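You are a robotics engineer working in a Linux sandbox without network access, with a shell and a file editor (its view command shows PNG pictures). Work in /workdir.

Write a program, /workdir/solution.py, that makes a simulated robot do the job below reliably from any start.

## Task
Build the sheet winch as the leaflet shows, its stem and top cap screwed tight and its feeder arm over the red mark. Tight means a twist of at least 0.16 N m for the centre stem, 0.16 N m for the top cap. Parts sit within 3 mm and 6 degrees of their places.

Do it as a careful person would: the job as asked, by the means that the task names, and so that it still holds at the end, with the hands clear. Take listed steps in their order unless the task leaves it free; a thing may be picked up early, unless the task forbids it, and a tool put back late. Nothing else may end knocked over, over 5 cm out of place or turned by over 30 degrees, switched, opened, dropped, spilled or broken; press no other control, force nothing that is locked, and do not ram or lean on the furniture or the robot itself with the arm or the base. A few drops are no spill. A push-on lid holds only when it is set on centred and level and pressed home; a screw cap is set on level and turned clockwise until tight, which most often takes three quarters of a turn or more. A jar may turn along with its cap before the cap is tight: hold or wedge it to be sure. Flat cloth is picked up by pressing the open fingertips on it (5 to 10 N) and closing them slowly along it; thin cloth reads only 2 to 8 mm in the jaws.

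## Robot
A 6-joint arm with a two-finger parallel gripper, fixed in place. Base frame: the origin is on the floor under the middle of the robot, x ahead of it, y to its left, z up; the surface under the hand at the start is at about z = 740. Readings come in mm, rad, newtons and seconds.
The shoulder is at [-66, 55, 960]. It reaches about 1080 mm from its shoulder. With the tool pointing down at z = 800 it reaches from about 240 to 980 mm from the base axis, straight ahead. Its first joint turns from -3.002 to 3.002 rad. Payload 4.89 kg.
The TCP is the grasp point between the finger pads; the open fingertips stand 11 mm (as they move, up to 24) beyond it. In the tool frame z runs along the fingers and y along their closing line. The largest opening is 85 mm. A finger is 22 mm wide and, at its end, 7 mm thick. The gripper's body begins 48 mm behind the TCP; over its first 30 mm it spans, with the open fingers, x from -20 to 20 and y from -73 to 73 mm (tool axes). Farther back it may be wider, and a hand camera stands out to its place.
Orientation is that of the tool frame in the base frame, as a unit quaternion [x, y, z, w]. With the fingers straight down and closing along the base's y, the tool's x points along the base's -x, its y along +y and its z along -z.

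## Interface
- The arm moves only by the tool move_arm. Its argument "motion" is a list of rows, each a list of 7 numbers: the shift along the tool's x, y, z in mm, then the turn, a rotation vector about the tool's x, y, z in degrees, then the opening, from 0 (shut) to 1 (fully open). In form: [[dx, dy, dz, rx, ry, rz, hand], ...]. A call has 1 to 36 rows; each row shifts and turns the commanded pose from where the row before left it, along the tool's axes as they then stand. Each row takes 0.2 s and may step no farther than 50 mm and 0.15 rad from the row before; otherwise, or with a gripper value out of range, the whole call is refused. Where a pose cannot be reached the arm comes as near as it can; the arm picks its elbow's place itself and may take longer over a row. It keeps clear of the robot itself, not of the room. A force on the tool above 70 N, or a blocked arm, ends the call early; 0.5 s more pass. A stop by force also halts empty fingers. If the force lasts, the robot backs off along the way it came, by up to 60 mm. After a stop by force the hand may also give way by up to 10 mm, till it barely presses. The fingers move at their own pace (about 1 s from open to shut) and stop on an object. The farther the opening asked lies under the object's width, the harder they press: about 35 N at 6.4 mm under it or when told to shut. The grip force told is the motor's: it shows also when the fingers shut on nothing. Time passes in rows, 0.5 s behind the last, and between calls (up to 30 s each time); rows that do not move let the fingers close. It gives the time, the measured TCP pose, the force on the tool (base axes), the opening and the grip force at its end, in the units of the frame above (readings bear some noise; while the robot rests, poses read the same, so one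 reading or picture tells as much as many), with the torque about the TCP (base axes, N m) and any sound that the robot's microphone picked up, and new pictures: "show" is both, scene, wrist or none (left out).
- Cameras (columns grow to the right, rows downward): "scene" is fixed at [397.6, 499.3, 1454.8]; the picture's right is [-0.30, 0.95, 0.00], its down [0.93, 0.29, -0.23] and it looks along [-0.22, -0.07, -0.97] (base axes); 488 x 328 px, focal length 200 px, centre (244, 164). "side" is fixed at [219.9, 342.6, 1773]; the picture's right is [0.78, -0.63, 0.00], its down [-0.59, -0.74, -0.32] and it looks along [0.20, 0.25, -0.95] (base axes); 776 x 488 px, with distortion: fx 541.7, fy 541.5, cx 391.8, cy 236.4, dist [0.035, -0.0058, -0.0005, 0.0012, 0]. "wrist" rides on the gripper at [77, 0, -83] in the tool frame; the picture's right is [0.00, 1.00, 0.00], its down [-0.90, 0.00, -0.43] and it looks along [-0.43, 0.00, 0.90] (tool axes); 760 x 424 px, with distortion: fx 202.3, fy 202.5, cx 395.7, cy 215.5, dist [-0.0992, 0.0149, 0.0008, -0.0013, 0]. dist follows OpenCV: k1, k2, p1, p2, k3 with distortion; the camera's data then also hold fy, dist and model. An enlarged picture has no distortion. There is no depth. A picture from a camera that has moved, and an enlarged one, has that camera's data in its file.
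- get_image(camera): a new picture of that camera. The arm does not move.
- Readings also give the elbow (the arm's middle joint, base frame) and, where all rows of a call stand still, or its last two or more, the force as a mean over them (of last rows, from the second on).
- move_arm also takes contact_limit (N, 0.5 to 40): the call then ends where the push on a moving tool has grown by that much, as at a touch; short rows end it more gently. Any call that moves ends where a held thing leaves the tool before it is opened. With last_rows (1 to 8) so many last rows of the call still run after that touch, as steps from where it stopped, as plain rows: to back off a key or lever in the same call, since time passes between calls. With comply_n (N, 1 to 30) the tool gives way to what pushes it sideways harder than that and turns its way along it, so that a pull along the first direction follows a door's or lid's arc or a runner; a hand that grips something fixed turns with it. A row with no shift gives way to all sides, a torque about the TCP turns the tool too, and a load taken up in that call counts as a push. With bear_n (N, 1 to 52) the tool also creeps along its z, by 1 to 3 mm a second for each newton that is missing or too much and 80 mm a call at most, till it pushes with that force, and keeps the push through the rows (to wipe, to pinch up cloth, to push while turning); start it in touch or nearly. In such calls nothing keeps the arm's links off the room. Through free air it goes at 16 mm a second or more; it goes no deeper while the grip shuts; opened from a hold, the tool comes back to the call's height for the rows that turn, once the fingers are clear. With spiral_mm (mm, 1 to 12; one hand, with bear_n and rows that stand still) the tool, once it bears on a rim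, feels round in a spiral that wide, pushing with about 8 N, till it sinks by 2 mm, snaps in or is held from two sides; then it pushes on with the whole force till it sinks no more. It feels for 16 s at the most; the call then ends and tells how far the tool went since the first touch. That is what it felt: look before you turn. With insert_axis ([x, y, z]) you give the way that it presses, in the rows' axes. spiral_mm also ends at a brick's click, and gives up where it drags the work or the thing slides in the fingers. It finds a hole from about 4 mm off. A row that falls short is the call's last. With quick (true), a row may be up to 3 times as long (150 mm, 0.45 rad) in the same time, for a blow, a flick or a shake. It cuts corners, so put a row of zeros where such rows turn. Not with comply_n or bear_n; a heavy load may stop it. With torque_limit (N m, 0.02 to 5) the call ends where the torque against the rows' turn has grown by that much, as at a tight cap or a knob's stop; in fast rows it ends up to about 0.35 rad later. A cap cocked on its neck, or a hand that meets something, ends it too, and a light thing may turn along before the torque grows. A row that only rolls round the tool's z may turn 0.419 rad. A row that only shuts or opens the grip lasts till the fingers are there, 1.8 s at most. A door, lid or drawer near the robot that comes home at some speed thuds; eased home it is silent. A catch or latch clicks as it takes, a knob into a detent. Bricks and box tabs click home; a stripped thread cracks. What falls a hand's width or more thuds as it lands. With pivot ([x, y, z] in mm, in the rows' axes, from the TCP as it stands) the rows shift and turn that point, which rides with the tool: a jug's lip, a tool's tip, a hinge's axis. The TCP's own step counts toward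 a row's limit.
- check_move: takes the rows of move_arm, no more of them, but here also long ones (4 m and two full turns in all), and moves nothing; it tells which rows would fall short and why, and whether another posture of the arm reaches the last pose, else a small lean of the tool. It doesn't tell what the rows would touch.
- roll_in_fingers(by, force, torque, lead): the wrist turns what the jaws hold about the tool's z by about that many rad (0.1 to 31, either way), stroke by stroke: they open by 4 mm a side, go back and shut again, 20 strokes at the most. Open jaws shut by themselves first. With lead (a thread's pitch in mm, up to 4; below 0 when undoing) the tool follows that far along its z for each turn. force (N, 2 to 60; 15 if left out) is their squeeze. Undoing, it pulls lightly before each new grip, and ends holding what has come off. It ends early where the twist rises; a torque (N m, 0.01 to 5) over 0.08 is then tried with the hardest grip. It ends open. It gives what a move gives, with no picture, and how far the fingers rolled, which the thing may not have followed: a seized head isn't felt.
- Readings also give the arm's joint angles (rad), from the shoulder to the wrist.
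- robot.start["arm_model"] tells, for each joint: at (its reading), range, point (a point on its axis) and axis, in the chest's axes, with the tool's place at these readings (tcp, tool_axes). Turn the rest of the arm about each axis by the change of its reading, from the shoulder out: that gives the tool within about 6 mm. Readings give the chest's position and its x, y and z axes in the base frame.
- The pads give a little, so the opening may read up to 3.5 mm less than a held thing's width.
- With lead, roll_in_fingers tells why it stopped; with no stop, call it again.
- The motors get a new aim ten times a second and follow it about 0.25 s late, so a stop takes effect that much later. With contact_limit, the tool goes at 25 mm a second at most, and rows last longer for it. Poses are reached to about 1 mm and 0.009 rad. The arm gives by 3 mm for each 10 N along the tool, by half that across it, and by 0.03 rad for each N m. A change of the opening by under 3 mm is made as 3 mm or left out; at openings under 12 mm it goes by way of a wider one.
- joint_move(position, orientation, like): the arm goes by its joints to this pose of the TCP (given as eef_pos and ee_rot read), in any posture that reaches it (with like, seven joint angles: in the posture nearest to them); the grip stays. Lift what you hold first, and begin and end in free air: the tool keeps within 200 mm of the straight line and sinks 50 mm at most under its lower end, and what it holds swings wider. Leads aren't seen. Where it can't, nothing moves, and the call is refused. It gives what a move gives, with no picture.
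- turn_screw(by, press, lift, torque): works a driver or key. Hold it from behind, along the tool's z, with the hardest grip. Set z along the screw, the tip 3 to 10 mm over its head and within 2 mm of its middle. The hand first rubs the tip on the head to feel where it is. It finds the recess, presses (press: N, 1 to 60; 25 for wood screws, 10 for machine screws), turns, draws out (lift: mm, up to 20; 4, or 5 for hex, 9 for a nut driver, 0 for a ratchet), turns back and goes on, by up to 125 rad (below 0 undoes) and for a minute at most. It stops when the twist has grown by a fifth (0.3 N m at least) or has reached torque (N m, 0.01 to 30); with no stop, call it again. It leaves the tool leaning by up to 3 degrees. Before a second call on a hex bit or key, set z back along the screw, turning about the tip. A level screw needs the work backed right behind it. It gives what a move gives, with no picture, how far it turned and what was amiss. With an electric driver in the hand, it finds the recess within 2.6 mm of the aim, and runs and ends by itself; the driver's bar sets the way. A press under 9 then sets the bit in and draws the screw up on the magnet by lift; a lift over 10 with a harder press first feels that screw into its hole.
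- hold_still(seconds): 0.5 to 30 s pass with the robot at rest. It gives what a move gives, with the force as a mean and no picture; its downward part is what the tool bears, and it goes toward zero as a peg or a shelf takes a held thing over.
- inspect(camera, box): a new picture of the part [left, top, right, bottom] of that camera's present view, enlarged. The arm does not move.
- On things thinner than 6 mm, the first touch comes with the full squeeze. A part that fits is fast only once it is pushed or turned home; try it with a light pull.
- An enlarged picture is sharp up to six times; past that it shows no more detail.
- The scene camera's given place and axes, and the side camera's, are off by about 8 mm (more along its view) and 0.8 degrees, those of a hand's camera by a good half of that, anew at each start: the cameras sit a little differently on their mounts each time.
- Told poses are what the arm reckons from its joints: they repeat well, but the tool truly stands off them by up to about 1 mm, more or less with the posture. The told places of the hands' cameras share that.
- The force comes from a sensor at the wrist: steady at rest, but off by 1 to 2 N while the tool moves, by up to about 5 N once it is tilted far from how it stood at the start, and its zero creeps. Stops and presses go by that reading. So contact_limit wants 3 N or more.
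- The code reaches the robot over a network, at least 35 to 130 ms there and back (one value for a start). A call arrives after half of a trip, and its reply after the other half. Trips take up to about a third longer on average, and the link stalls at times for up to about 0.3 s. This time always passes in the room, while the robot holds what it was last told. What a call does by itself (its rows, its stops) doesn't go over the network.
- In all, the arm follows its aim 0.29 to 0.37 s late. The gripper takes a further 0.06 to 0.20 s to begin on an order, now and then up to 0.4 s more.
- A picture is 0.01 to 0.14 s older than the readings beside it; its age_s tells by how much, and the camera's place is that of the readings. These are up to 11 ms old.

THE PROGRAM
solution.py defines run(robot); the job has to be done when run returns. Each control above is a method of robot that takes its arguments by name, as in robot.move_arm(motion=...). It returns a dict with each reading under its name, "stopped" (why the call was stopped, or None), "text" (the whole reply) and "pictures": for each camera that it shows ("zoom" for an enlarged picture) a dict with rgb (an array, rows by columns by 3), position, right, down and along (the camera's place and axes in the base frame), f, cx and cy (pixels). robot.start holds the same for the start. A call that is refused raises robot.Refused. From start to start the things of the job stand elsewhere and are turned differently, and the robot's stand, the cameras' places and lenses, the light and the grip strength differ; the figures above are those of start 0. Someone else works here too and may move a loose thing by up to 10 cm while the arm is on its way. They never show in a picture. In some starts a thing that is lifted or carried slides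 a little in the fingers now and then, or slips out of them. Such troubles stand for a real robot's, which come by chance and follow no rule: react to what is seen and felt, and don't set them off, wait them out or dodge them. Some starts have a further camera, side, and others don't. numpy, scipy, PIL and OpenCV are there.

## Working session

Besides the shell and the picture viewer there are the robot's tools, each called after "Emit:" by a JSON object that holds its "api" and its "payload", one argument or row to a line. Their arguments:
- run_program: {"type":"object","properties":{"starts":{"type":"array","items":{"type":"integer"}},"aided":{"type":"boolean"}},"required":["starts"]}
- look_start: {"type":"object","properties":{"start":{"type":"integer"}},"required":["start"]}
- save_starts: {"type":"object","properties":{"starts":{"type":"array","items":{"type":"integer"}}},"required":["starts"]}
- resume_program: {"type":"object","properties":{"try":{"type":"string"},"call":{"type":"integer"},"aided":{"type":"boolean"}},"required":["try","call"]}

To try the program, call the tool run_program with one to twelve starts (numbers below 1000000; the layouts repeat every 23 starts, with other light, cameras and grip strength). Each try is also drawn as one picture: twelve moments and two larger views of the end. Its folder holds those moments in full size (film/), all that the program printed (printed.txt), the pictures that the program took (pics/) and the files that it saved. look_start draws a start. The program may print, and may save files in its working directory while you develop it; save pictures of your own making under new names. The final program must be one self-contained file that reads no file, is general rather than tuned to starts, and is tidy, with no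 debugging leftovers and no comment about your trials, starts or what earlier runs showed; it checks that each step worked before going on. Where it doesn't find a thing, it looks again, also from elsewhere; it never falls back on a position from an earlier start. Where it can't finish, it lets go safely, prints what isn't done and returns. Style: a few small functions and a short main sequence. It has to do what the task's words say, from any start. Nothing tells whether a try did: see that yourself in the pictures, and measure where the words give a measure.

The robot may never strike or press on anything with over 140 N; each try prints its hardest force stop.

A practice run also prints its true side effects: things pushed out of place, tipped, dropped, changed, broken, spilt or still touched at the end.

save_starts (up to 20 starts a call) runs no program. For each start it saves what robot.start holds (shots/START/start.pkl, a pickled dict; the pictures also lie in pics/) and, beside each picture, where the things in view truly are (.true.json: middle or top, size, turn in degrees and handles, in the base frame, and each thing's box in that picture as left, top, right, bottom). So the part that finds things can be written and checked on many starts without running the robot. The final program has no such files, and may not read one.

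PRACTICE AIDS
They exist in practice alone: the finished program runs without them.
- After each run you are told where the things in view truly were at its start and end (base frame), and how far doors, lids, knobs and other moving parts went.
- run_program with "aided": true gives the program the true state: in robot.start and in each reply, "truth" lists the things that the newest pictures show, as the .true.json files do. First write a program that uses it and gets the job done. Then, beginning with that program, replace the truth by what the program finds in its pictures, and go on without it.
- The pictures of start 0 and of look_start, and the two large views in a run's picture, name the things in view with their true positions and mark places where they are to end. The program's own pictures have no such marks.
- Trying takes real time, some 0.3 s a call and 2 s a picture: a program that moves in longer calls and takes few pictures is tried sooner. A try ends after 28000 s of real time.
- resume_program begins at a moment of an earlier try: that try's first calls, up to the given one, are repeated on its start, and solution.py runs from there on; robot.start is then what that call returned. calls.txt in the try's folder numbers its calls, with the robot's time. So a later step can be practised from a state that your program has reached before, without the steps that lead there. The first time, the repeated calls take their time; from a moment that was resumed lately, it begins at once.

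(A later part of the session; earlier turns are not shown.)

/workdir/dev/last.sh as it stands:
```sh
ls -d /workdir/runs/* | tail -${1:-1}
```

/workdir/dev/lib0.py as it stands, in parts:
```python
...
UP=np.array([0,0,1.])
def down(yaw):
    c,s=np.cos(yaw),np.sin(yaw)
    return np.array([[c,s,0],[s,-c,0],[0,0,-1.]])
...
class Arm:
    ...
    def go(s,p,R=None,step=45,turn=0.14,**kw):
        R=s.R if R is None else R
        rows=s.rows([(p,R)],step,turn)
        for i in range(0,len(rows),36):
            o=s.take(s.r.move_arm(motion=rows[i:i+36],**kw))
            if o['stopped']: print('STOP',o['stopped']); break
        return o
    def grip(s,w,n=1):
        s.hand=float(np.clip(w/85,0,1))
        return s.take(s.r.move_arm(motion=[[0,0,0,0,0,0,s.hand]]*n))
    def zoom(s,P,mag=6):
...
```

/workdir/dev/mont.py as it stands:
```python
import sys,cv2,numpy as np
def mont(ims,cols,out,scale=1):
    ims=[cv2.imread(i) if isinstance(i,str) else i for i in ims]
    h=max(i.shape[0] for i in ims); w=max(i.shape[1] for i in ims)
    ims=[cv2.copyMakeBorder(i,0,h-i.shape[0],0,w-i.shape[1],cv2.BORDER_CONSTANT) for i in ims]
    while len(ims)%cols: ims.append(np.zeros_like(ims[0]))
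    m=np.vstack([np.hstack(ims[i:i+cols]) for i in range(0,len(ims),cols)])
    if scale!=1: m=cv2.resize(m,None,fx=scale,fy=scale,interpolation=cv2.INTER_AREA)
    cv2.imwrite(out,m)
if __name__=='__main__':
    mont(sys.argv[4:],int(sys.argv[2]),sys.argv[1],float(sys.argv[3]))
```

```bash
cd /workdir; cat $(sh dev/last.sh)/printed.txt | head -95
```

```text
go [-0.1 -0.8 -1. ] [ 0.  0. -0.] [0.948, 0.682, 0.0, 1.278, 1.96, 1.571, 0.948]
0 0.2 [-0.3 -0.8 -0.7] [-0.11 -0.11 -0.  ] [0.948, 0.681, 0.0, 1.279, 1.962, 1.571, 0.948]
0 0.4 [-0.2 -0.8 -0.8] [-0.11 -0.11 -0.  ] [0.948, 0.681, 0.0, 1.279, 1.962, 1.571, 0.948]
0 0.6 [-0.2 -0.8 -0.8] [-0.11 -0.11 -0.  ] [0.948, 0.681, 0.0, 1.279, 1.962, 1.571, 0.948]
0 0.8 [-0.3 -0.8 -0.8] [-0.11 -0.11 -0.  ] [0.948, 0.681, 0.0, 1.279, 1.962, 1.571, 0.948]
0 1.0 [-1.1 -1.1 -0.6] [-0.11 -0.11 -0.  ] [0.948, 0.679, 0.0, 1.283, 1.963, 1.571, 0.948]
0 1.2 [-1.1 -1.1 -0.7] [-0.11 -0.11 -0.  ] [0.948, 0.679, 0.0, 1.283, 1.963, 1.571, 0.948]
0 1.4 [-1.1 -1.1 -0.7] [-0.11 -0.11 -0.  ] [0.948, 0.679, 0.0, 1.283, 1.963, 1.571, 0.948]
0 1.6 [-1.6  0.  -0.7] [-0.   -0.11 -0.  ] [0.949, 0.681, 0.0, 1.279, 1.962, 1.571, 0.949]
0 1.8 [-1.5  0.  -0.6] [-0.11 -0.11 -0.  ] [0.949, 0.681, 0.0, 1.279, 1.962, 1.571, 0.949]
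0 2.0 [-2.3 -0.3 -0.5] [-0.11 -0.11 -0.  ] [0.949, 0.679, 0.0, 1.283, 1.963, 1.571, 0.951]
0 2.2 [-2.3 -0.4 -0.6] [-0.11 -0.11 -0.  ] [0.949, 0.679, 0.0, 1.283, 1.963, 1.571, 0.951]
0 2.4 [-2.3 -0.4 -0.6] [-0.11 -0.11 -0.  ] [0.949, 0.679, 0.0, 1.283, 1.963, 1.571, 0.951]
0 2.6 [-2.3 -0.4 -0.6] [-0.11 -0.11 -0.  ] [0.949, 0.679, 0.0, 1.283, 1.963, 1.571, 0.951]
0 2.8 [-2.3 -0.4 -0.6] [-0.11 -0.11 -0.  ] [0.949, 0.679, 0.0, 1.283, 1.963, 1.571, 0.951]
0 3.0 [-3.6 -0.5 -0.3] [-0.11 -0.11 -0.  ] [0.951, 0.677, 0.0, 1.285, 1.963, 1.571, 0.951]
0 3.2 [-3.6 -0.5 -0.4] [-0.11 -0.11 -0.  ] [0.951, 0.677, 0.0, 1.285, 1.963, 1.571, 0.951]
1 0.2 [-3.6 -0.5 -0.4] [-0.11 -0.11 -0.  ] [0.951, 0.677, 0.0, 1.285, 1.963, 1.571, 0.951]
1 0.4 [-3.6 -0.5 -0.4] [-0.11 -0.11 -0.  ] [0.951, 0.677, 0.0, 1.285, 1.963, 1.571, 0.951]
1 0.6 [-3.9  0.4 -0.7] [-0.   -0.11 -0.  ] [0.953, 0.679, 0.0, 1.281, 1.962, 1.571, 0.953]
1 0.8 [-3.9  0.4 -0.6] [-0.11 -0.11 -0.  ] [0.953, 0.679, 0.0, 1.281, 1.962, 1.571, 0.953]
1 1.0 [-3.9  0.4 -0.6] [-0.11 -0.11 -0.  ] [0.953, 0.679, 0.0, 1.281, 1.962, 1.571, 0.953]
1 1.2 [-3.9  0.4 -0.6] [-0.11 -0.11 -0.  ] [0.953, 0.679, 0.0, 1.281, 1.962, 1.571, 0.953]
1 1.4 [-3.9  0.4 -0.6] [-0.11 -0.11 -0.  ] [0.953, 0.679, 0.0, 1.281, 1.962, 1.571, 0.953]
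1 1.6 [-3.1  1.5 -0.6] [ 0.  0. -0.] [0.953, 0.682, 0.0, 1.276, 1.96, 1.571, 0.953]
1 1.8 [-3.   1.5 -0.4] [-0.11 -0.11 -0.  ] [0.953, 0.682, 0.0, 1.276, 1.96, 1.571, 0.953]
1 2.0 [-3.   1.5 -0.5] [-0.11 -0.11 -0.  ] [0.953, 0.682, 0.0, 1.276, 1.96, 1.571, 0.953]
1 2.2 [-3.   1.5 -0.5] [-0.11 -0.11 -0.  ] [0.953, 0.682, 0.0, 1.276, 1.96, 1.571, 0.953]
1 2.4 [-3.   1.5 -0.5] [-0.11 -0.11 -0.  ] [0.953, 0.682, 0.0, 1.276, 1.96, 1.571, 0.953]
1 2.6 [-3.   1.5 -0.5] [-0.11 -0.11 -0.  ] [0.953, 0.682, 0.0, 1.276, 1.96, 1.571, 0.953]
1 2.8 [-3.5  2.5 -0.5] [-0.   -0.11 -0.  ] [0.953, 0.684, 0.0, 1.272, 1.958, 1.571, 0.953]
1 3.0 [-3.5  2.5 -0.5] [-0.11 -0.11 -0.  ] [0.953, 0.684, 0.0, 1.272, 1.958, 1.571, 0.953]
1 3.2 [-3.5  2.5 -0.5] [-0.11 -0.11 -0.  ] [0.953, 0.684, 0.0, 1.272, 1.958, 1.571, 0.953]
2 0.2 [-3.5  2.5 -0.5] [-0.11 -0.11 -0.  ] [0.953, 0.684, 0.0, 1.272, 1.958, 1.571, 0.953]
2 0.4 [-3.5  2.5 -0.5] [-0.11 -0.11 -0.  ] [0.953, 0.684, 0.0, 1.272, 1.958, 1.571, 0.953]
2 0.6 [-3.5  2.5 -0.5] [-0.11 -0.11 -0.  ] [0.953, 0.684, 0.0, 1.272, 1.958, 1.571, 0.953]
2 0.8 [-3.3  2.5 -1.4] [-0.11 -0.11 -0.  ] [0.953, 0.686, 0.0, 1.274, 1.962, 1.571, 0.953]
2 1.0 [-3.4  2.5 -1.1] [-0.11 -0.11 -0.  ] [0.953, 0.686, 0.0, 1.274, 1.96, 1.571, 0.953]
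2 1.2 [-3.3  2.5 -1.2] [-0.11 -0.11 -0.  ] [0.953, 0.686, 0.0, 1.274, 1.96, 1.571, 0.953]
2 1.4 [-3.4  2.5 -1.2] [-0.11 -0.11 -0.  ] [0.953, 0.686, 0.0, 1.274, 1.96, 1.571, 0.953]
2 1.6 [-3.5  2.7 -2.2] [-0.11 -0.11 -0.  ] [0.953, 0.686, 0.0, 1.274, 1.962, 1.571, 0.953]
2 1.8 [-3.5  2.7 -1.9] [-0.11 -0.11 -0.  ] [0.953, 0.686, 0.0, 1.274, 1.962, 1.571, 0.953]
2 2.0 [-3.5  2.7 -1.9] [-0.11 -0.11 -0.  ] [0.953, 0.686, 0.0, 1.274, 1.962, 1.571, 0.953]
2 2.2 [-3.6  2.7 -1.9] [-0.11 -0.11 -0.  ] [0.953, 0.686, 0.0, 1.274, 1.962, 1.571, 0.953]
2 2.4 [-3.5  2.5 -3.1] [-0.11 -0.11 -0.  ] [0.953, 0.688, 0.0, 1.276, 1.963, 1.571, 0.953]
2 2.6 [-3.5  2.5 -3. ] [-0.11 -0.11 -0.  ] [0.953, 0.688, 0.0, 1.276, 1.963, 1.571, 0.953]
2 2.8 [-3.6  2.5 -3. ] [-0.11 -0.11 -0.  ] [0.953, 0.688, 0.0, 1.276, 1.963, 1.571, 0.953]
2 3.0 [-3.6  2.5 -3. ] [-0.11 -0.11 -0.  ] [0.953, 0.688, 0.0, 1.276, 1.963, 1.571, 0.953]
2 3.2 [-3.6  2.5 -3. ] [-0.11 -0.11 -0.  ] [0.953, 0.688, 0.0, 1.276, 1.963, 1.571, 0.953]
3 0.1 [-3.5  2.5 -3. ] [-0.11 -0.11 -0.  ] [0.953, 0.688, 0.0, 1.276, 1.963, 1.571, 0.953]
3 0.2 [-3.6  2.5 -3. ] [-0.11 -0.11 -0.  ] [0.953, 0.688, 0.0, 1.276, 1.963, 1.571, 0.953]
3 0.3 [-3.5  2.5 -3. ] [ 0.46 -0.23 -0.  ] [0.956, 0.689, 0.0, 1.269, 1.955, 1.578, 0.956]
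3 0.4 [-3.6  2.5 -3. ] [ 0.46 -0.23 -0.  ] [0.956, 0.689, 0.0, 1.269, 1.955, 1.578, 0.956]
3 0.5 [-3.6  2.5 -3. ] [ 0.46 -0.23 -0.  ] [0.956, 0.689, 0.0, 1.269, 1.955, 1.578, 0.956]
3 0.6 [-3.6  2.6 -3. ] [ 0.46 -0.23 -0.  ] [0.956, 0.689, 0.0, 1.269, 1.955, 1.578, 0.956]
3 0.7 [-3.6  2.5 -3. ] [ 0.46 -0.23 -0.  ] [0.956, 0.689, 0.0, 1.269, 1.955, 1.578, 0.956]
3 0.8 [-3.4  2.8 -3.1] [ 1.03  0.11 -0.  ] [0.956, 0.696, 0.0, 1.257, 1.937, 1.58, 0.956]
3 0.9 [-3.3  2.9 -3.7] [ 0.92 -0.   -0.  ] [0.956, 0.696, 0.0, 1.258, 1.943, 1.58, 0.956]
3 1.0 [-3.3  2.9 -3.7] [ 0.92 -0.   -0.  ] [0.956, 0.696, 0.0, 1.258, 1.943, 1.58, 0.956]
3 1.1 [-3.3  2.9 -3.7] [ 0.92 -0.   -0.  ] [0.956, 0.696, 0.0, 1.258, 1.943, 1.58, 0.956]
3 1.2 [-3.3  3.  -3.6] [ 1.26 -0.11 -0.  ] [0.958, 0.7, 0.0, 1.251, 1.932, 1.587, 0.958]
3 1.3 [-3.3  3.  -3.7] [ 1.26 -0.11 -0.  ] [0.958, 0.7, 0.0, 1.251, 1.932, 1.587, 0.958]
3 1.4 [-3.3  3.  -3.6] [ 1.26 -0.11 -0.  ] [0.958, 0.7, 0.0, 1.251, 1.932, 1.587, 0.958]
3 1.5 [-3.3  3.  -3.7] [ 1.26 -0.11 -0.  ] [0.958, 0.7, 0.0, 1.251, 1.932, 1.587, 0.958]
3 1.6 [-3.3  3.  -3.7] [ 1.26 -0.11 -0.  ] [0.958, 0.7, 0.0, 1.251, 1.932, 1.587, 0.958]
5 0.1 [-3.3  3.  -3.6] [ 1.26 -0.11 -0.  ] [0.958, 0.7, 0.0, 1.251, 1.932, 1.587, 0.958]
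5 0.2 [-3.3  3.  -3.7] [ 1.26 -0.11 -0.  ] [0.958, 0.7, 0.0, 1.251, 1.932, 1.587, 0.958]
5 0.3 [-3.3  3.  -3.7] [ 1.26 -0.11 -0.  ] [0.958, 0.7, 0.0, 1.251, 1.932, 1.587, 0.958]
5 0.4 [-3.3  3.  -3.6] [ 1.26 -0.11  0.46] [0.958, 0.7, 0.0, 1.251, 1.932, 1.587, 0.967]
5 0.5 [-3.3  3.  -3.6] [ 1.26 -0.11  0.46] [0.958, 0.7, 0.0, 1.251, 1.932, 1.587, 0.967]
5 0.6 [-3.3  3.  -3.6] [ 1.26 -0.11  0.46] [0.958, 0.7, 0.0, 1.251, 1.932, 1.587, 0.967]
5 0.7 [-3.3  3.  -3.6] [ 1.26 -0.11  0.46] [0.958, 0.7, 0.0, 1.251, 1.932, 1.587, 0.967]
5 0.8 [-3.3  3.  -3.6] [ 1.26 -0.11  0.46] [0.958, 0.7, 0.0, 1.251, 1.932, 1.587, 0.967]
5 0.9 [-3.3  3.  -3.6] [ 1.26 -0.11  1.03] [0.958, 0.7, 0.0, 1.251, 1.932, 1.587, 0.977]
5 1.0 [-3.3  3.  -3.6] [ 1.26 -0.11  1.03] [0.958, 0.7, 0.0, 1.251, 1.932, 1.587, 0.976]
5 1.1 [-3.3  3.  -3.6] [ 1.26 -0.11  1.03] [0.958, 0.7, 0.0, 1.251, 1.932, 1.587, 0.976]
5 1.2 [-3.3  3.  -3.6] [ 1.26 -0.11  1.03] [0.958, 0.7, 0.0, 1.251, 1.932, 1.587, 0.976]
5 1.3 [-3.3  3.  -3.6] [ 1.26 -0.11  1.03] [0.958, 0.7, 0.0, 1.251, 1.932, 1.587, 0.976]
5 1.4 [-3.2  3.  -3.6] [ 1.26 -0.11  1.49] [0.958, 0.7, 0.0, 1.251, 1.932, 1.587, 0.984]
5 1.5 [-3.3  3.  -3.6] [ 1.26 -0.11  1.49] [0.958, 0.7, 0.0, 1.251, 1.932, 1.587, 0.984]
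5 1.6 [-3.2  3.  -3.6] [ 1.26 -0.11  1.49] [0.958, 0.7, 0.0, 1.251, 1.932, 1.587, 0.984]
0 -0.2 [-3.2  3.  -3.6] [ 1.26 -0.11  1.49] [0.958, 0.7, 0.0, 1.251, 1.932, 1.587, 0.984]
0 -0.4 [-3.3  3.  -3.6] [ 1.26 -0.11  1.49] [0.958, 0.7, 0.0, 1.251, 1.932, 1.587, 0.984]
0 -0.6 [-3.2  3.  -3.6] [ 1.26 -0.11  1.49] [0.958, 0.7, 0.0, 1.251, 1.932, 1.587, 0.984]
0 -0.8 [-3.2  3.  -3.6] [ 1.26 -0.11  1.49] [0.958, 0.7, 0.0, 1.251, 1.932, 1.587, 0.984]
0 -1.0 [-2.   2.2 -3.7] [ 1.26 -0.11  1.49] [0.956, 0.7, 0.0, 1.251, 1.932, 1.587, 0.983]
0 -1.2 [-2.1  2.3 -3.8] [ 1.26 -0.11  1.49] [0.956, 0.7, 0.0, 1.251, 1.932, 1.587, 0.983]
0 -1.4 [-2.1  2.3 -3.8] [ 1.26 -0.11  1.49] [0.956, 0.7, 0.0, 1.251, 1.932, 1.587, 0.983]
0 -1.6 [-2.1  2.3 -3.8] [ 1.26 -0.11  1.49] [0.956, 0.7, 0.0, 1.251, 1.932, 1.587, 0.983]
0 -1.8 [-2.1  2.3 -3.8] [ 1.26 -0.11  1.49] [0.956, 0.7, 0.0, 1.251, 1.932, 1.587, 0.983]
0 -2.0 [-1.2  2.8 -3.9] [ 1.26 -0.11  1.49] [0.956, 0.702, 0.0, 1.248, 1.93, 1.587, 0.983]
0 -2.2 [-1.2  2.9 -3.9] [ 1.26 -0.11  1.49] [0.956, 0.702, 0.0, 1.248, 1.93, 1.587, 0.983]
0 -2.4 [-1.2  2.9 -3.9] [ 1.26 -0.11  1.49] [0.956, 0.702, 0.0, 1.248, 1.93, 1.587, 0.983]
0 -2.6 [-1.2  2.9 -3.9] [ 1.26 -0.11  1.49] [0.956, 0.702, 0.0, 1.248, 1.93, 1.587, 0.983]
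0 -2.8 [-1.2  2.9 -3.8] [ 1.26 -0.11  1.49] [0.956, 0.702, 0.0, 1.248, 1.93, 1.587, 0.983]
```

```bash
cd /workdir; cat > dev/vis0.py <<'EOF'
import numpy as np, cv2, pickle
from scipy.spatial.transform import Rotation as Rot
from scipy.optimize import least_squares
from scipy.ndimage import map_coordinates
def rv(v): return Rot.from_rotvec(v).as_matrix()
class Cam:
    def __init__(s,pic,cal=np.zeros(6)):
        s.pic=pic; s.C0=np.array([pic['right'],pic['down'],pic['along']]).T; 
        u,_,v=np.linalg.svd(s.C0); s.C0=u@v
        s.p0=np.array(pic['position'],float); s.f=pic['f']; s.c=np.array([pic['cx'],pic['cy']]); s.rgb=pic['rgb']; s.set(cal)
        s.img=cv2.GaussianBlur(s.rgb.astype(np.float32),(0,0),0.8)
    def set(s,cal):
        s.p=s.p0+s.C0@cal[:3]; s.C=s.C0@rv(cal[3:6]); return s
    def proj(s,X):
        v=(np.asarray(X)-s.p)@s.C; return v[...,:2]/v[...,2:]*s.f+s.c
    def ray(s,uv):
        uv=np.asarray(uv,float); d=np.concatenate([(uv-s.c)/s.f,np.ones(uv.shape[:-1]+(1,))],-1); return d@s.C.T
    def onz(s,uv,z):
        d=s.ray(uv); return s.p+d*((z-s.p[2])/d[...,2:])
    def samp(s,uv,img=None):
        uv=uv.astype(np.float32); return cv2.remap(s.img if img is None else img,uv[...,0],uv[...,1],cv2.INTER_LINEAR,borderMode=cv2.BORDER_REPLICATE)
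    def plane(s,c,half,res,ex=(1,0,0),ey=(0,1,0)):
        g=np.arange(-half,half+res/2,res); X=np.array(c)+g[None,:,None]*np.array(ex)+g[:,None,None]*np.array(ey)
        return s.samp(s.proj(X),s.rgb)
def circ(c,r,n=90):
    a=np.arange(n)*2*np.pi/n; e=np.stack([np.cos(a),np.sin(a),0*a],1); return np.array(c)+r*e,e
def edgepts(cam,c,r,w,n=90):
    X,e=circ(c,r,n); t=np.arange(-w,w+1e-6,0.08)
    uv=cam.proj(X[:,None]+t[None,:,None]*e[:,None]); P=cam.samp(uv)
    g=np.linalg.norm(P[:,2:]-P[:,:-2],axis=2); k=g.argmax(1)+1
    u=uv[np.arange(n),k]; h,wd=cam.rgb.shape[:2]
    ok=(u[:,0]>3)&(u[:,0]<wd-4)&(u[:,1]>3)&(u[:,1]<h-4)
    return u[ok]
def fitc(cam,c,r,ws=(3,1.5,.8),free_r=True):
    c=np.array(c,float)
    for w in ws:
        u=edgepts(cam,c,r,w); X=cam.onz(u,c[2])[:,:2]
        f=lambda q: np.linalg.norm(X-q[:2],axis=1)-(q[2] if free_r else r)
        s=least_squares(f,[c[0],c[1],r],loss='cauchy',f_scale=.15); c[:2]=s.x[:2]; r=s.x[2] if free_r else r
    return c,r,u,np.median(abs(s.fun))
EOF
cat > dev/t1.py <<'EOF'
import sys; sys.path.insert(0,'dev')
from vis0 import *; from mont import mont
L=pickle.load(open('runs/003_start0/log.pkl','rb'))
ims=[]
for tag,p,R,z in L[:10]:
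    c=Cam(z); ims.append(c.plane([378,672,760],70,.35)[:,:,::-1]); print(p,z['f'],z['cx'],z['cy'],z['rgb'].shape)
mont(ims,4,'pics/m.png')
EOF
python3 dev/t1.py
```

```text
[455.6 671.2 903.9] 528.1 375.3 485.5 (422, 760, 3)
[ 454.2  671.9 1000.4] 720.1 381.1 569.5 (422, 760, 3)
[378.  595.6 905.6] 529.9 381.7 483.1 (422, 760, 3)
[ 378.1  594.4 1000.8] 718.7 381.1 572.8 (422, 760, 3)
[351.2 622.1 965.8] 543.2 385.0 444.3 (422, 760, 3)
[351.3 622.1 965.8] 739.0 385.4 514.8 (422, 760, 3)
[455.3 671.4 905.1] 524.1 375.4 485.0 (422, 760, 3)
[455.1 671.6 999.2] 719.4 377.1 569.3 (422, 760, 3)
[378.4 750.1 906.2] 527.7 378.6 488.1 (422, 760, 3)
[ 378.1  748.6 1000.1] 718.7 381.1 572.8 (422, 760, 3)
```

View /workdir/pics/m.png

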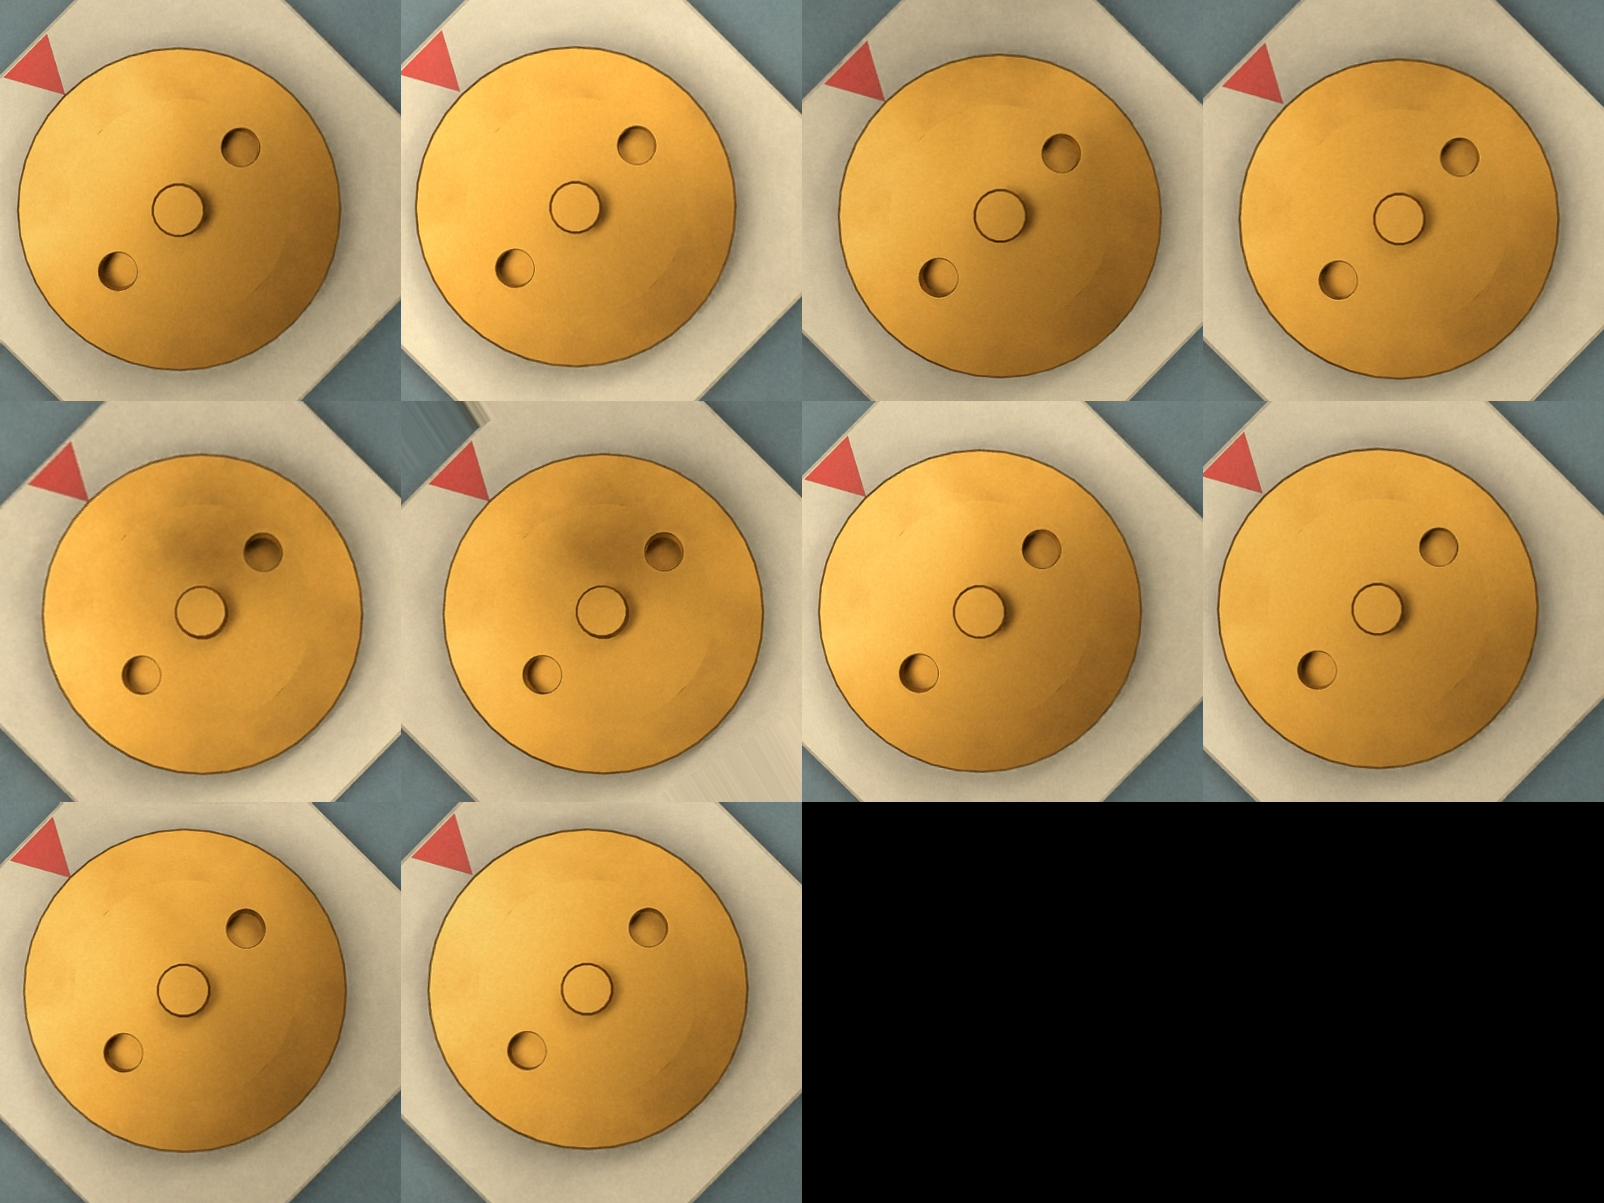

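```bash
cd /workdir; cat > dev/t2.py <<'EOF'
import sys; sys.path.insert(0,'dev')
from vis0 import *; from mont import mont
L=pickle.load(open('runs/003_start0/log.pkl','rb')); L2=pickle.load(open('runs/004_start0/log.pkl','rb'))
cams=[Cam(l[3]) for l in L[:10]]
obs=[]
for c in cams:
    im=c.plane([378,672,760],70,.35).astype(float)
    m=((im[...,0]-im[...,2])>0.45*im[...,0])&(im[...,1]>0.5*im[...,0]); ys,xs=np.nonzero(m)
    c0=np.array([378-70+xs.mean()*.35,672-70+ys.mean()*.35,760])
    d,r,u,e=fitc(c,c0,56); o=[u]; s=f'{d.round(2)} {r:.2f} {e:.2f}'
    for off,rr in (((21.5,-21.5,0),6.7),((-21.5,21.5,0),6.7),((0,0,12),8)):
        h,r,u,e=fitc(c,d+off,rr,(1.5,.8,.6)); o.append(u); s+=f' | {(h-d).round(2)} {r:.2f} {e:.2f}'
    print(s); obs.append(o)
def res(q,split=False):
    cal=q[:6]; x,y,z,yaw,R,hr,hd,sr,sz=q[6:]; out=[]
    e=np.array([np.cos(yaw),np.sin(yaw)]); c0=np.array([x,y])
    for c,o in zip(cams,obs):
        c.set(cal)
        for u,cc,zz,r in zip(o,(c0,c0+hd*e,c0-hd*e,c0),(z,z,z,z+sz),(R,hr,hr,sr)):
            out.append(np.linalg.norm(c.onz(u,zz)[:,:2]-cc,axis=1)-r)
    return out if split else np.concatenate(out+[[cal[2]*.05]])
q=np.r_[np.zeros(6),375,677,760,-np.pi/4,56,6.7,30,8,12]
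s=least_squares(res,q,loss='cauchy',f_scale=.2,x_scale='jac'); q=s.x
print(q[:3].round(2),np.degrees(q[3:6]).round(2),q[6:].round(2),np.degrees(q[9]))
for c,o in zip(cams,obs):
    c.set(q[:6]); print(fitc(c,q[6:9],q[10],(1,.6))[:2])
np.save('dev/cal0.npy',q)
EOF
python3 dev/t2.py
```

```text
[370.81 675.44 760.  ] 56.26 0.13 | [ 21.26 -21.96   0.  ] 6.94 0.06 | [-21.64  21.35   0.  ] 6.97 0.06 | [-0.09 -0.18 12.  ] 8.11 0.05
[369.02 674.72 760.  ] 55.72 0.15 | [ 21.34 -21.92   0.  ] 6.88 0.07 | [-21.21  21.03   0.  ] 6.90 0.05 | [ 0.17 -0.32 12.  ] 8.00 0.05
[377.46 677.76 760.  ] 56.29 0.09 | [ 21.17 -22.18   0.  ] 6.93 0.06 | [-21.75  21.25   0.  ] 6.99 0.05 | [-0.13 -0.59 12.  ] 8.10 0.04
[376.71 678.93 760.  ] 55.67 0.15 | [ 21.01 -21.99   0.  ] 6.86 0.05 | [-21.41  20.95   0.  ] 6.92 0.04 | [-0.05 -0.62 12.  ] 8.02 0.04
[378.71 676.47 760.  ] 55.35 0.07 | [ 21.28 -21.67   0.  ] 6.89 0.08 | [-21.2   21.28   0.  ] 7.00 0.07 | [ 0.05 -0.33 12.  ] 7.96 0.06
[378.65 676.32 760.  ] 55.40 0.08 | [ 21.24 -21.69   0.  ] 6.90 0.05 | [-21.27  21.31   0.  ] 6.95 0.05 | [ 0.02 -0.36 12.  ] 8.00 0.04
[370.52 675.61 760.  ] 56.27 0.13 | [ 21.21 -21.88   0.  ] 6.94 0.05 | [-21.69  21.45   0.  ] 6.94 0.05 | [-0.13 -0.07 12.  ] 8.09 0.05
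[369.14 674.99 760.  ] 55.70 0.13 | [ 21.25 -21.94   0.  ] 6.88 0.05 | [-21.28  21.     0.  ] 6.90 0.05 | [ 0.14 -0.33 12.  ] 8.03 0.05
[373.02 667.96 760.  ] 56.24 0.13 | [ 20.87 -21.75   0.  ] 6.97 0.05 | [-21.89  21.64   0.  ] 6.95 0.04 | [-0.66  0.11 12.  ] 8.11 0.06
[373.74 667.53 760.  ] 55.70 0.16 | [ 20.7  -21.66   0.  ] 6.92 0.06 | [-21.69  21.3    0.  ] 6.90 0.05 | [-6.6e-01 -1.0e-02  1.2e+01] 8.00 0.05
[ -3.9  -10.47  25.99] [-0.71  1.02 -1.15] [374.91 672.71 738.52  -0.77  54.32   6.76  29.59   7.86  11.38] -43.84252883588927
(array([375.53238832, 672.96096081, 738.51664778]), np.float64(54.656393522400066))
(array([374.94108785, 673.09186245, 738.51664778]), np.float64(54.618795189245446))
(array([375.21821201, 673.00068532, 738.51664778]), np.float64(54.72393001167535))
(array([375.08595522, 673.07271287, 738.51664778]), np.float64(54.557070893783816))
(array([374.93747693, 672.93620591, 738.51664778]), np.float64(54.11119793459647))
(array([374.86414008, 672.74247882, 738.51664778]), np.float64(54.18733205665385))
(array([375.23892116, 673.12851316, 738.51664778]), np.float64(54.65506317569286))
(array([374.82794203, 673.23822607, 738.51664778]), np.float64(54.61225873225412))
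(array([375.39439925, 672.67375727, 738.51664778]), np.float64(54.65178971328021))
(array([374.93754844, 673.1042695 , 738.51664778]), np.float64(54.24473146353681))
```

```bash
cd /workdir; cat > dev/e4.py <<'EOF'
def run(robot):
    a=Arm(robot); log=[]
    P=np.array([375,673,760.])
    def settle(): a.grip(a.hand*85)
    for yaw,lean,h,off in [(np.pi+1,0,140,77),(np.pi+1,0,260,77),(np.pi+1,0,140,0),(np.pi+1-1.5,0,140,77),(np.pi+1-2.8,0,140,77),(np.pi+1+1.5,0,140,77),(np.pi+1+2.8,0,140,77),
                           (np.pi+1,.5,140,40),(np.pi+1,-.5,140,77),(np.pi+1+1.5,-.5,140,77),(np.pi+1-1.5,-.5,140,77)]:
        R0=down(yaw); R=R0@rv([0,lean,0]); p=P+UP*h-R0[:,0]*off
        if abs(Rot.from_matrix(a.R.T@R).magnitude())>1.6: a.go(a.p,down(np.pi+1))
        o=a.go(p,R); settle(); print(np.round(a.p-p,1),o['joint angles'])
        log.append(('base',a.p,a.R,a.zoom(P,3)))
        log.append(('base',a.p,a.R,a.zoom(P,6)))
    R=down(np.pi+1); a.go(P+UP*140,R); a.grip(15)
    for off in ((0,0),(28,28),(45,45),(70,-70)):
        q=P+[*off,0]; a.go(q+UP*50,R); a.go(q-UP*10,R,step=3,contact_limit=4); print(off,a.p,a.p[2]-24.5); a.go(q+UP*50,R)
    a.go(P+UP*140,R)
    for w in (85,60,38,12,0):
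        a.grip(w); log.append(('fing',a.p,a.R,robot.get_image(camera='wrist')['pictures']['wrist']))
    a.grip(85)
    r=robot.get_image(camera='side')
    a.go([450,450,900],down(np.pi+1-1.5)@rv([0,0,0]))
    robot.inspect(camera='scene',box=[180,100,330,240])
    a.go([300,450,1100],down(0.3+np.pi/2))
    robot.inspect(camera='scene',box=[120,20,360,200])
    robot.inspect(camera='side',box=[250,200,650,488])
    pickle.dump(log,open('log.pkl','wb'))
EOF
cat dev/lib0.py dev/e4.py > solution.py
```

```text
(no output)
```

Emit:
{"api": "run_program", "payload": {
  "starts": [0]
}}

```text
start 0: the program ran to its end; ended at 91 s after 79 calls; force stops 0; side effects: none; picture: runs/007_start0/film.png
truly, at the start (base frame, mm): gear pin middle [430.0, 892.0, 754.0], turned -103.0 degrees; winch gear middle [230.0, 557.0, 747.0], turned -134.0 degrees; gear pin middle [352.0, 534.0, 754.0], turned 144.0 degrees; winch gear middle [322.0, 776.0, 747.0], turned -45.0 degrees; main shaft middle [266.0, 921.0, 807.0], turned -36.0 degrees; drum washer middle [243.0, 729.0, 756.0], turned -36.0 degrees; roller bearing middle [179.0, 837.0, 750.0], turned -171.0 degrees; roller bearing middle [191.0, 621.0, 750.0], turned 74.0 degrees; bearing spacer middle [96.0, 905.0, 746.0], turned 125.0 degrees; ribbed drum middle [615.0, 323.0, 795.0], turned -33.0 degrees; lower jaw middle [501.0, 470.0, 744.0], turned -175.0 degrees; stripper ring middle [644.0, 524.0, 743.0], turned -140.0 degrees; upper jaw middle [481.0, 818.0, 745.0], turned -38.0 degrees; feeder arm middle [379.0, 400.0, 744.0], turned 132.0 degrees; centre stem middle [245.0, 812.0, 760.0], turned 145.0 degrees; top cap middle [310.0, 495.0, 749.0], turned -178.0 degrees
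truly, at the end (base frame, mm): gear pin middle [430.0, 892.0, 754.0], turned -103.0 degrees; winch gear middle [230.0, 557.0, 747.0], turned -134.0 degrees; gear pin middle [352.0, 534.0, 754.0], turned 144.0 degrees; winch gear middle [322.0, 776.0, 747.0], turned -45.0 degrees; main shaft middle [266.0, 921.0, 807.0], turned -36.0 degrees; drum washer middle [243.0, 729.0, 756.0], turned -36.0 degrees; roller bearing middle [179.0, 837.0, 750.0], turned -171.0 degrees; roller bearing middle [191.0, 621.0, 750.0], turned 74.0 degrees; bearing spacer middle [96.0, 905.0, 746.0], turned 125.0 degrees; ribbed drum middle [615.0, 323.0, 795.0], turned -33.0 degrees; lower jaw middle [501.0, 470.0, 744.0], turned -175.0 degrees; stripper ring middle [644.0, 524.0, 743.0], turned -140.0 degrees; upper jaw middle [481.0, 818.0, 745.0], turned -38.0 degrees; feeder arm middle [379.0, 400.0, 744.0], turned 132.0 degrees; centre stem middle [245.0, 812.0, 760.0], turned 145.0 degrees; top cap middle [310.0, 495.0, 749.0], turned -178.0 degrees
[-0.  -0.8 -1.2] [0.956, 0.881, 0.0, 0.918, 1.794, 1.574, -0.047]
[ 0.5 -0.3  0.5] [0.955, 0.838, 0.0, 0.686, 1.527, 1.567, -0.047]
[-0.4  0.2  0.6] [0.951, 0.679, 0.0, 1.278, 1.96, 1.567, -0.051]
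[-0.2  0.1  0.5] [0.85, 0.679, 0.0, 1.281, 1.962, 1.574, 1.358]
[-0.1  0.4  0. ] [0.909, 0.517, 0.0, 1.553, 2.073, 1.573, 2.709]
[-0.2 -0.4  0.2] [1.054, 0.728, 0.0, 1.196, 1.92, 1.569, -1.447]
[-0.2  0.3  0.1] [0.986, 0.532, 0.0, 1.527, 2.061, 1.571, -2.812]
[-3.3 -3.2 -0.3] [0.96, 1.278, 0.0, 0.093, 0.892, 1.588, -0.035]
[-0.3  0.3  0.1] [0.949, 0.712, 0.0, 1.445, 2.655, 1.55, -0.042]
[ 0.2 -0.4  0.1] [0.897, 0.695, 0.0, 1.332, 2.004, 1.07, -1.609]
[-0.8 -0.7 -1.6] [1.004, 0.723, 0.0, 1.302, 2.063, 2.066, 1.494]
STOP stopped in row 7: the force on the tool changed by as much as was asked; the commanded pose now lies on the row's line, as far along as the tool got
(0, 0) [375.4 673.1 797.4] 772.9
STOP stopped in row 10: the force on the tool changed by as much as was asked; the commanded pose now lies on the row's line, as far along as the tool got
(28, 28) [403.2 701.1 786.7] 762.2
STOP stopped in row 10: the force on the tool changed by as much as was asked; the commanded pose now lies on the row's line, as far along as the tool got
(45, 45) [419.5 718.5 786.6] 762.1
STOP stopped in row 17: the force on the tool changed by as much as was asked; the commanded pose now lies on the row's line, as far along as the tool got
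(70, -70) [444.4 603.2 766.6] 742.1
```

```bash
cd /workdir; cat > dev/t2.py <<'EOF'
import sys; sys.path.insert(0,'dev')
from vis0 import *; from mont import mont
L=[l for l in pickle.load(open('runs/007_start0/log.pkl','rb')) if l[0]=='base']
for dc in (0,-.5):
    cams=[Cam(l[3]) for l in L]
    for c in cams: c.c+=dc
    q=np.r_[0,0,0,0,0,0,375,673,761,-np.pi/4,55,6.9,30,8,12]
    obs=[]
    for c in cams[::2]:
        im=c.plane([378,672,760],70,.35).astype(float)
        m=((im[...,0]-im[...,2])>0.45*im[...,0])&(im[...,1]>0.5*im[...,0]); ys,xs=np.nonzero(m)
        c0=np.array([378-70+xs.mean()*.35,672-70+ys.mean()*.35,761])
        d,r,u,e=fitc(c,c0,55.5); 
        for cc in (c,cams[cams.index(c)+1]):
            o=[u if cc is c else u[:0]]
            for off,rr in (((21.3,-21.5,0),6.9),((-21.3,21.5,0),6.9),((0,0,12),8)):
                h,r,uu,e=fitc(cc,d+off,rr,(1.5,.8,.6)); o.append(uu)
            obs.append(o)
    def res(q,split=False):
        cal=q[:6]; x,y,z,yaw,R,hr,hd,sr,sz=q[6:]; out=[]
        e=np.array([np.cos(yaw),np.sin(yaw)]); c0=np.array([x,y])
        for c,o in zip(cams,obs):
            c.set(cal)
            for u,cc,zz,r in zip(o,(c0,c0+hd*e,c0-hd*e,c0),(z,z,z,z+sz),(R,hr,hr,sr)):
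                out.append(np.linalg.norm(c.onz(u,zz)[:,:2]-cc,axis=1)-r)
        return out if split else np.concatenate(out)
    s=least_squares(res,q,loss='cauchy',f_scale=.2,x_scale='jac'); q=s.x
    np.set_printoptions(suppress=True)
    print(s.cost,q[:3].round(2),np.degrees(q[3:6]).round(2),q[6:].round(2),np.degrees(q[9]))
    e=np.array([np.cos(q[9]),np.sin(q[9]),0])*q[12]
    for c,o in zip(cams,obs):
        c.set(q[:6]); print(*[np.r_[(lambda f:(*(f[0]-P)[:2],f[1]))(fitc(c,P,r,(1,.6)))].round(2) for P,r in ((q[6:9]+e,6.9),(q[6:9]-e,6.9),(q[6:9]+[0,0,q[14]],8))])
    if dc==0: np.save('dev/cal0.npy',q)
EOF
python3 dev/t2.py; F=(runs/007_start0/pics/*_zoom.png); W=(runs/007_start0/pics/*_wrist.png); python3 dev/mont.py pics/m.png 2 1 ${F[@]:22:3} ${W[@]: -4:3}
```

```text
173.09711838135536 [-3.48  0.16  5.27] [-0.56  0.37 -0.03] [374.98 672.83 762.48  -0.79  54.8    6.73  29.54   7.79  12.75] -45.11988093494225
[-0.11 -0.08  6.75] [-0.05 -0.15  6.74] [-0.08 -0.06  7.8 ]
[-0.14 -0.14  6.73] [-0.15 -0.1   6.74] [-0.11 -0.03  7.8 ]
[-0.06 -0.02  6.75] [ 0.15 -0.13  6.79] [-0.01 -0.09  7.71]
[-0.11  0.06  6.74] [-0.02  0.02  6.75] [-0.08  0.11  7.81]
[-0.01 -0.08  6.62] [ 0.09 -0.16  6.6 ] [-0.01 -0.08  7.73]
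[0.06 0.05 6.68] [0.04 0.06 6.67] [-0.01  0.02  7.78]
[ 0.18 -0.05  6.7 ] [0.09 0.02 6.74] [0.16 0.06 7.8 ]
[ 0.24 -0.02  6.73] [0.06 0.14 6.74] [-0.23 -0.09  8.19]
[-0.12 -0.04  6.68] [-0.05 -0.01  6.73] [-0.03 -0.01  7.81]
[-0.06 -0.14  6.73] [-0.07 -0.05  6.74] [ 0.03 -0.08  7.8 ]
[ 0.08 -0.    6.73] [0.06 0.09 6.74] [0.08 0.04 7.79]
[ 0.11 -0.15  6.81] [-0.1   0.06  6.74] [-0.   -0.01  7.83]
[-0.1   0.13  6.73] [-0.01  0.11  6.74] [0.02 0.13 7.81]
[-0.06 -0.03  6.74] [-0.07  0.    6.74] [ 0.01 -0.02  7.8 ]
[0.03 0.05 6.75] [ 0.1  -0.19  6.77] [ 0.02 -0.03  7.78]
[-0.08  0.04  6.73] [-0.15 -0.04  6.73] [-0.11  0.07  7.79]
[-0.08  0.09  6.7 ] [-0.    0.19  6.7 ] [-0.03  0.18  7.79]
[-0.21  0.17  6.71] [-0.22  0.31  6.72] [-0.19  0.26  7.79]
[0.  0.  6.9] [-0.13 -0.24  6.72] [-0.23 -0.17  7.97]
[0.  0.  6.9] [-0.28 -0.16  6.8 ] [-0.31 -0.31  7.94]
[0.13 0.01 6.65] [0.  0.  6.9] [0.16 0.19 7.77]
[0.21 0.03 6.69] [0.  0.  6.9] [0.23 0.22 7.78]
167.8273265806498 [-3.51  0.09  5.3 ] [-0.54  0.35 -0.04] [374.98 672.83 762.49  -0.79  54.81   6.72  29.54   7.8   12.73] -45.1212071009802
[-0.12 -0.04  6.74] [-0.07 -0.07  6.74] [-0.1  -0.01  7.8 ]
[-0.12 -0.2   6.73] [-0.13 -0.17  6.73] [-0.1 -0.1  7.8]
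[-0.07  0.12  6.78] [0.14 0.   6.79] [0.   0.04 7.73]
[-0.08 -0.02  6.74] [ 0.   -0.04  6.74] [-0.05  0.03  7.81]
[-0.01 -0.01  6.62] [ 0.05 -0.09  6.61] [-0.02 -0.    7.74]
[ 0.06 -0.02  6.68] [ 0.05 -0.02  6.66] [-0.   -0.05  7.77]
[ 0.26 -0.01  6.7 ] [0.15 0.03 6.74] [0.2  0.08 7.8 ]
[ 0.19 -0.04  6.74] [0.01 0.1  6.75] [0.17 0.08 7.81]
[-0.09 -0.1   6.71] [-0.02 -0.07  6.73] [ 0.02 -0.07  7.81]
[-0.08 -0.1   6.73] [-0.1   0.01  6.74] [ 0.01 -0.02  7.8 ]
[ 0.04 -0.03  6.73] [-0.    0.06  6.74] [0.01 0.03 7.8 ]
[ 0.19 -0.16  6.82] [-0.04  0.06  6.74] [ 0.05 -0.    7.82]
[-0.09  0.07  6.73] [0.   0.03 6.74] [0.01 0.06 7.8 ]
[-0.05  0.03  6.73] [-0.06  0.06  6.74] [0.02 0.04 7.8 ]
[0.01 0.13 6.75] [ 0.09 -0.1   6.76] [0.   0.07 7.78]
[-0.07 -0.02  6.74] [-0.12 -0.11  6.73] [-0.1   0.01  7.79]
[-0.08  0.09  6.7 ] [-0.02  0.21  6.7 ] [-0.04  0.19  7.79]
[-0.2   0.1   6.72] [-0.2   0.26  6.71] [-0.17  0.2   7.79]
[0.  0.  6.9] [-0.15 -0.25  6.73] [-0.22 -0.16  7.99]
[0.  0.  6.9] [-0.23 -0.18  6.8 ] [-0.24 -0.28  7.94]
[0.17 0.03 6.65] [0.  0.  6.9] [0.17 0.2  7.78]
[0.16 0.02 6.69] [0.  0.  6.9] [0.18 0.21 7.79]
numpy/_core/fromnumeric.py:3860: RuntimeWarning: Mean of empty slice.
  return _methods._mean(a, axis=axis, dtype=dtype,
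numpy/_core/_methods.py:144: RuntimeWarning: invalid value encountered in scalar divide
  ret = ret.dtype.type(ret / rcount)
```

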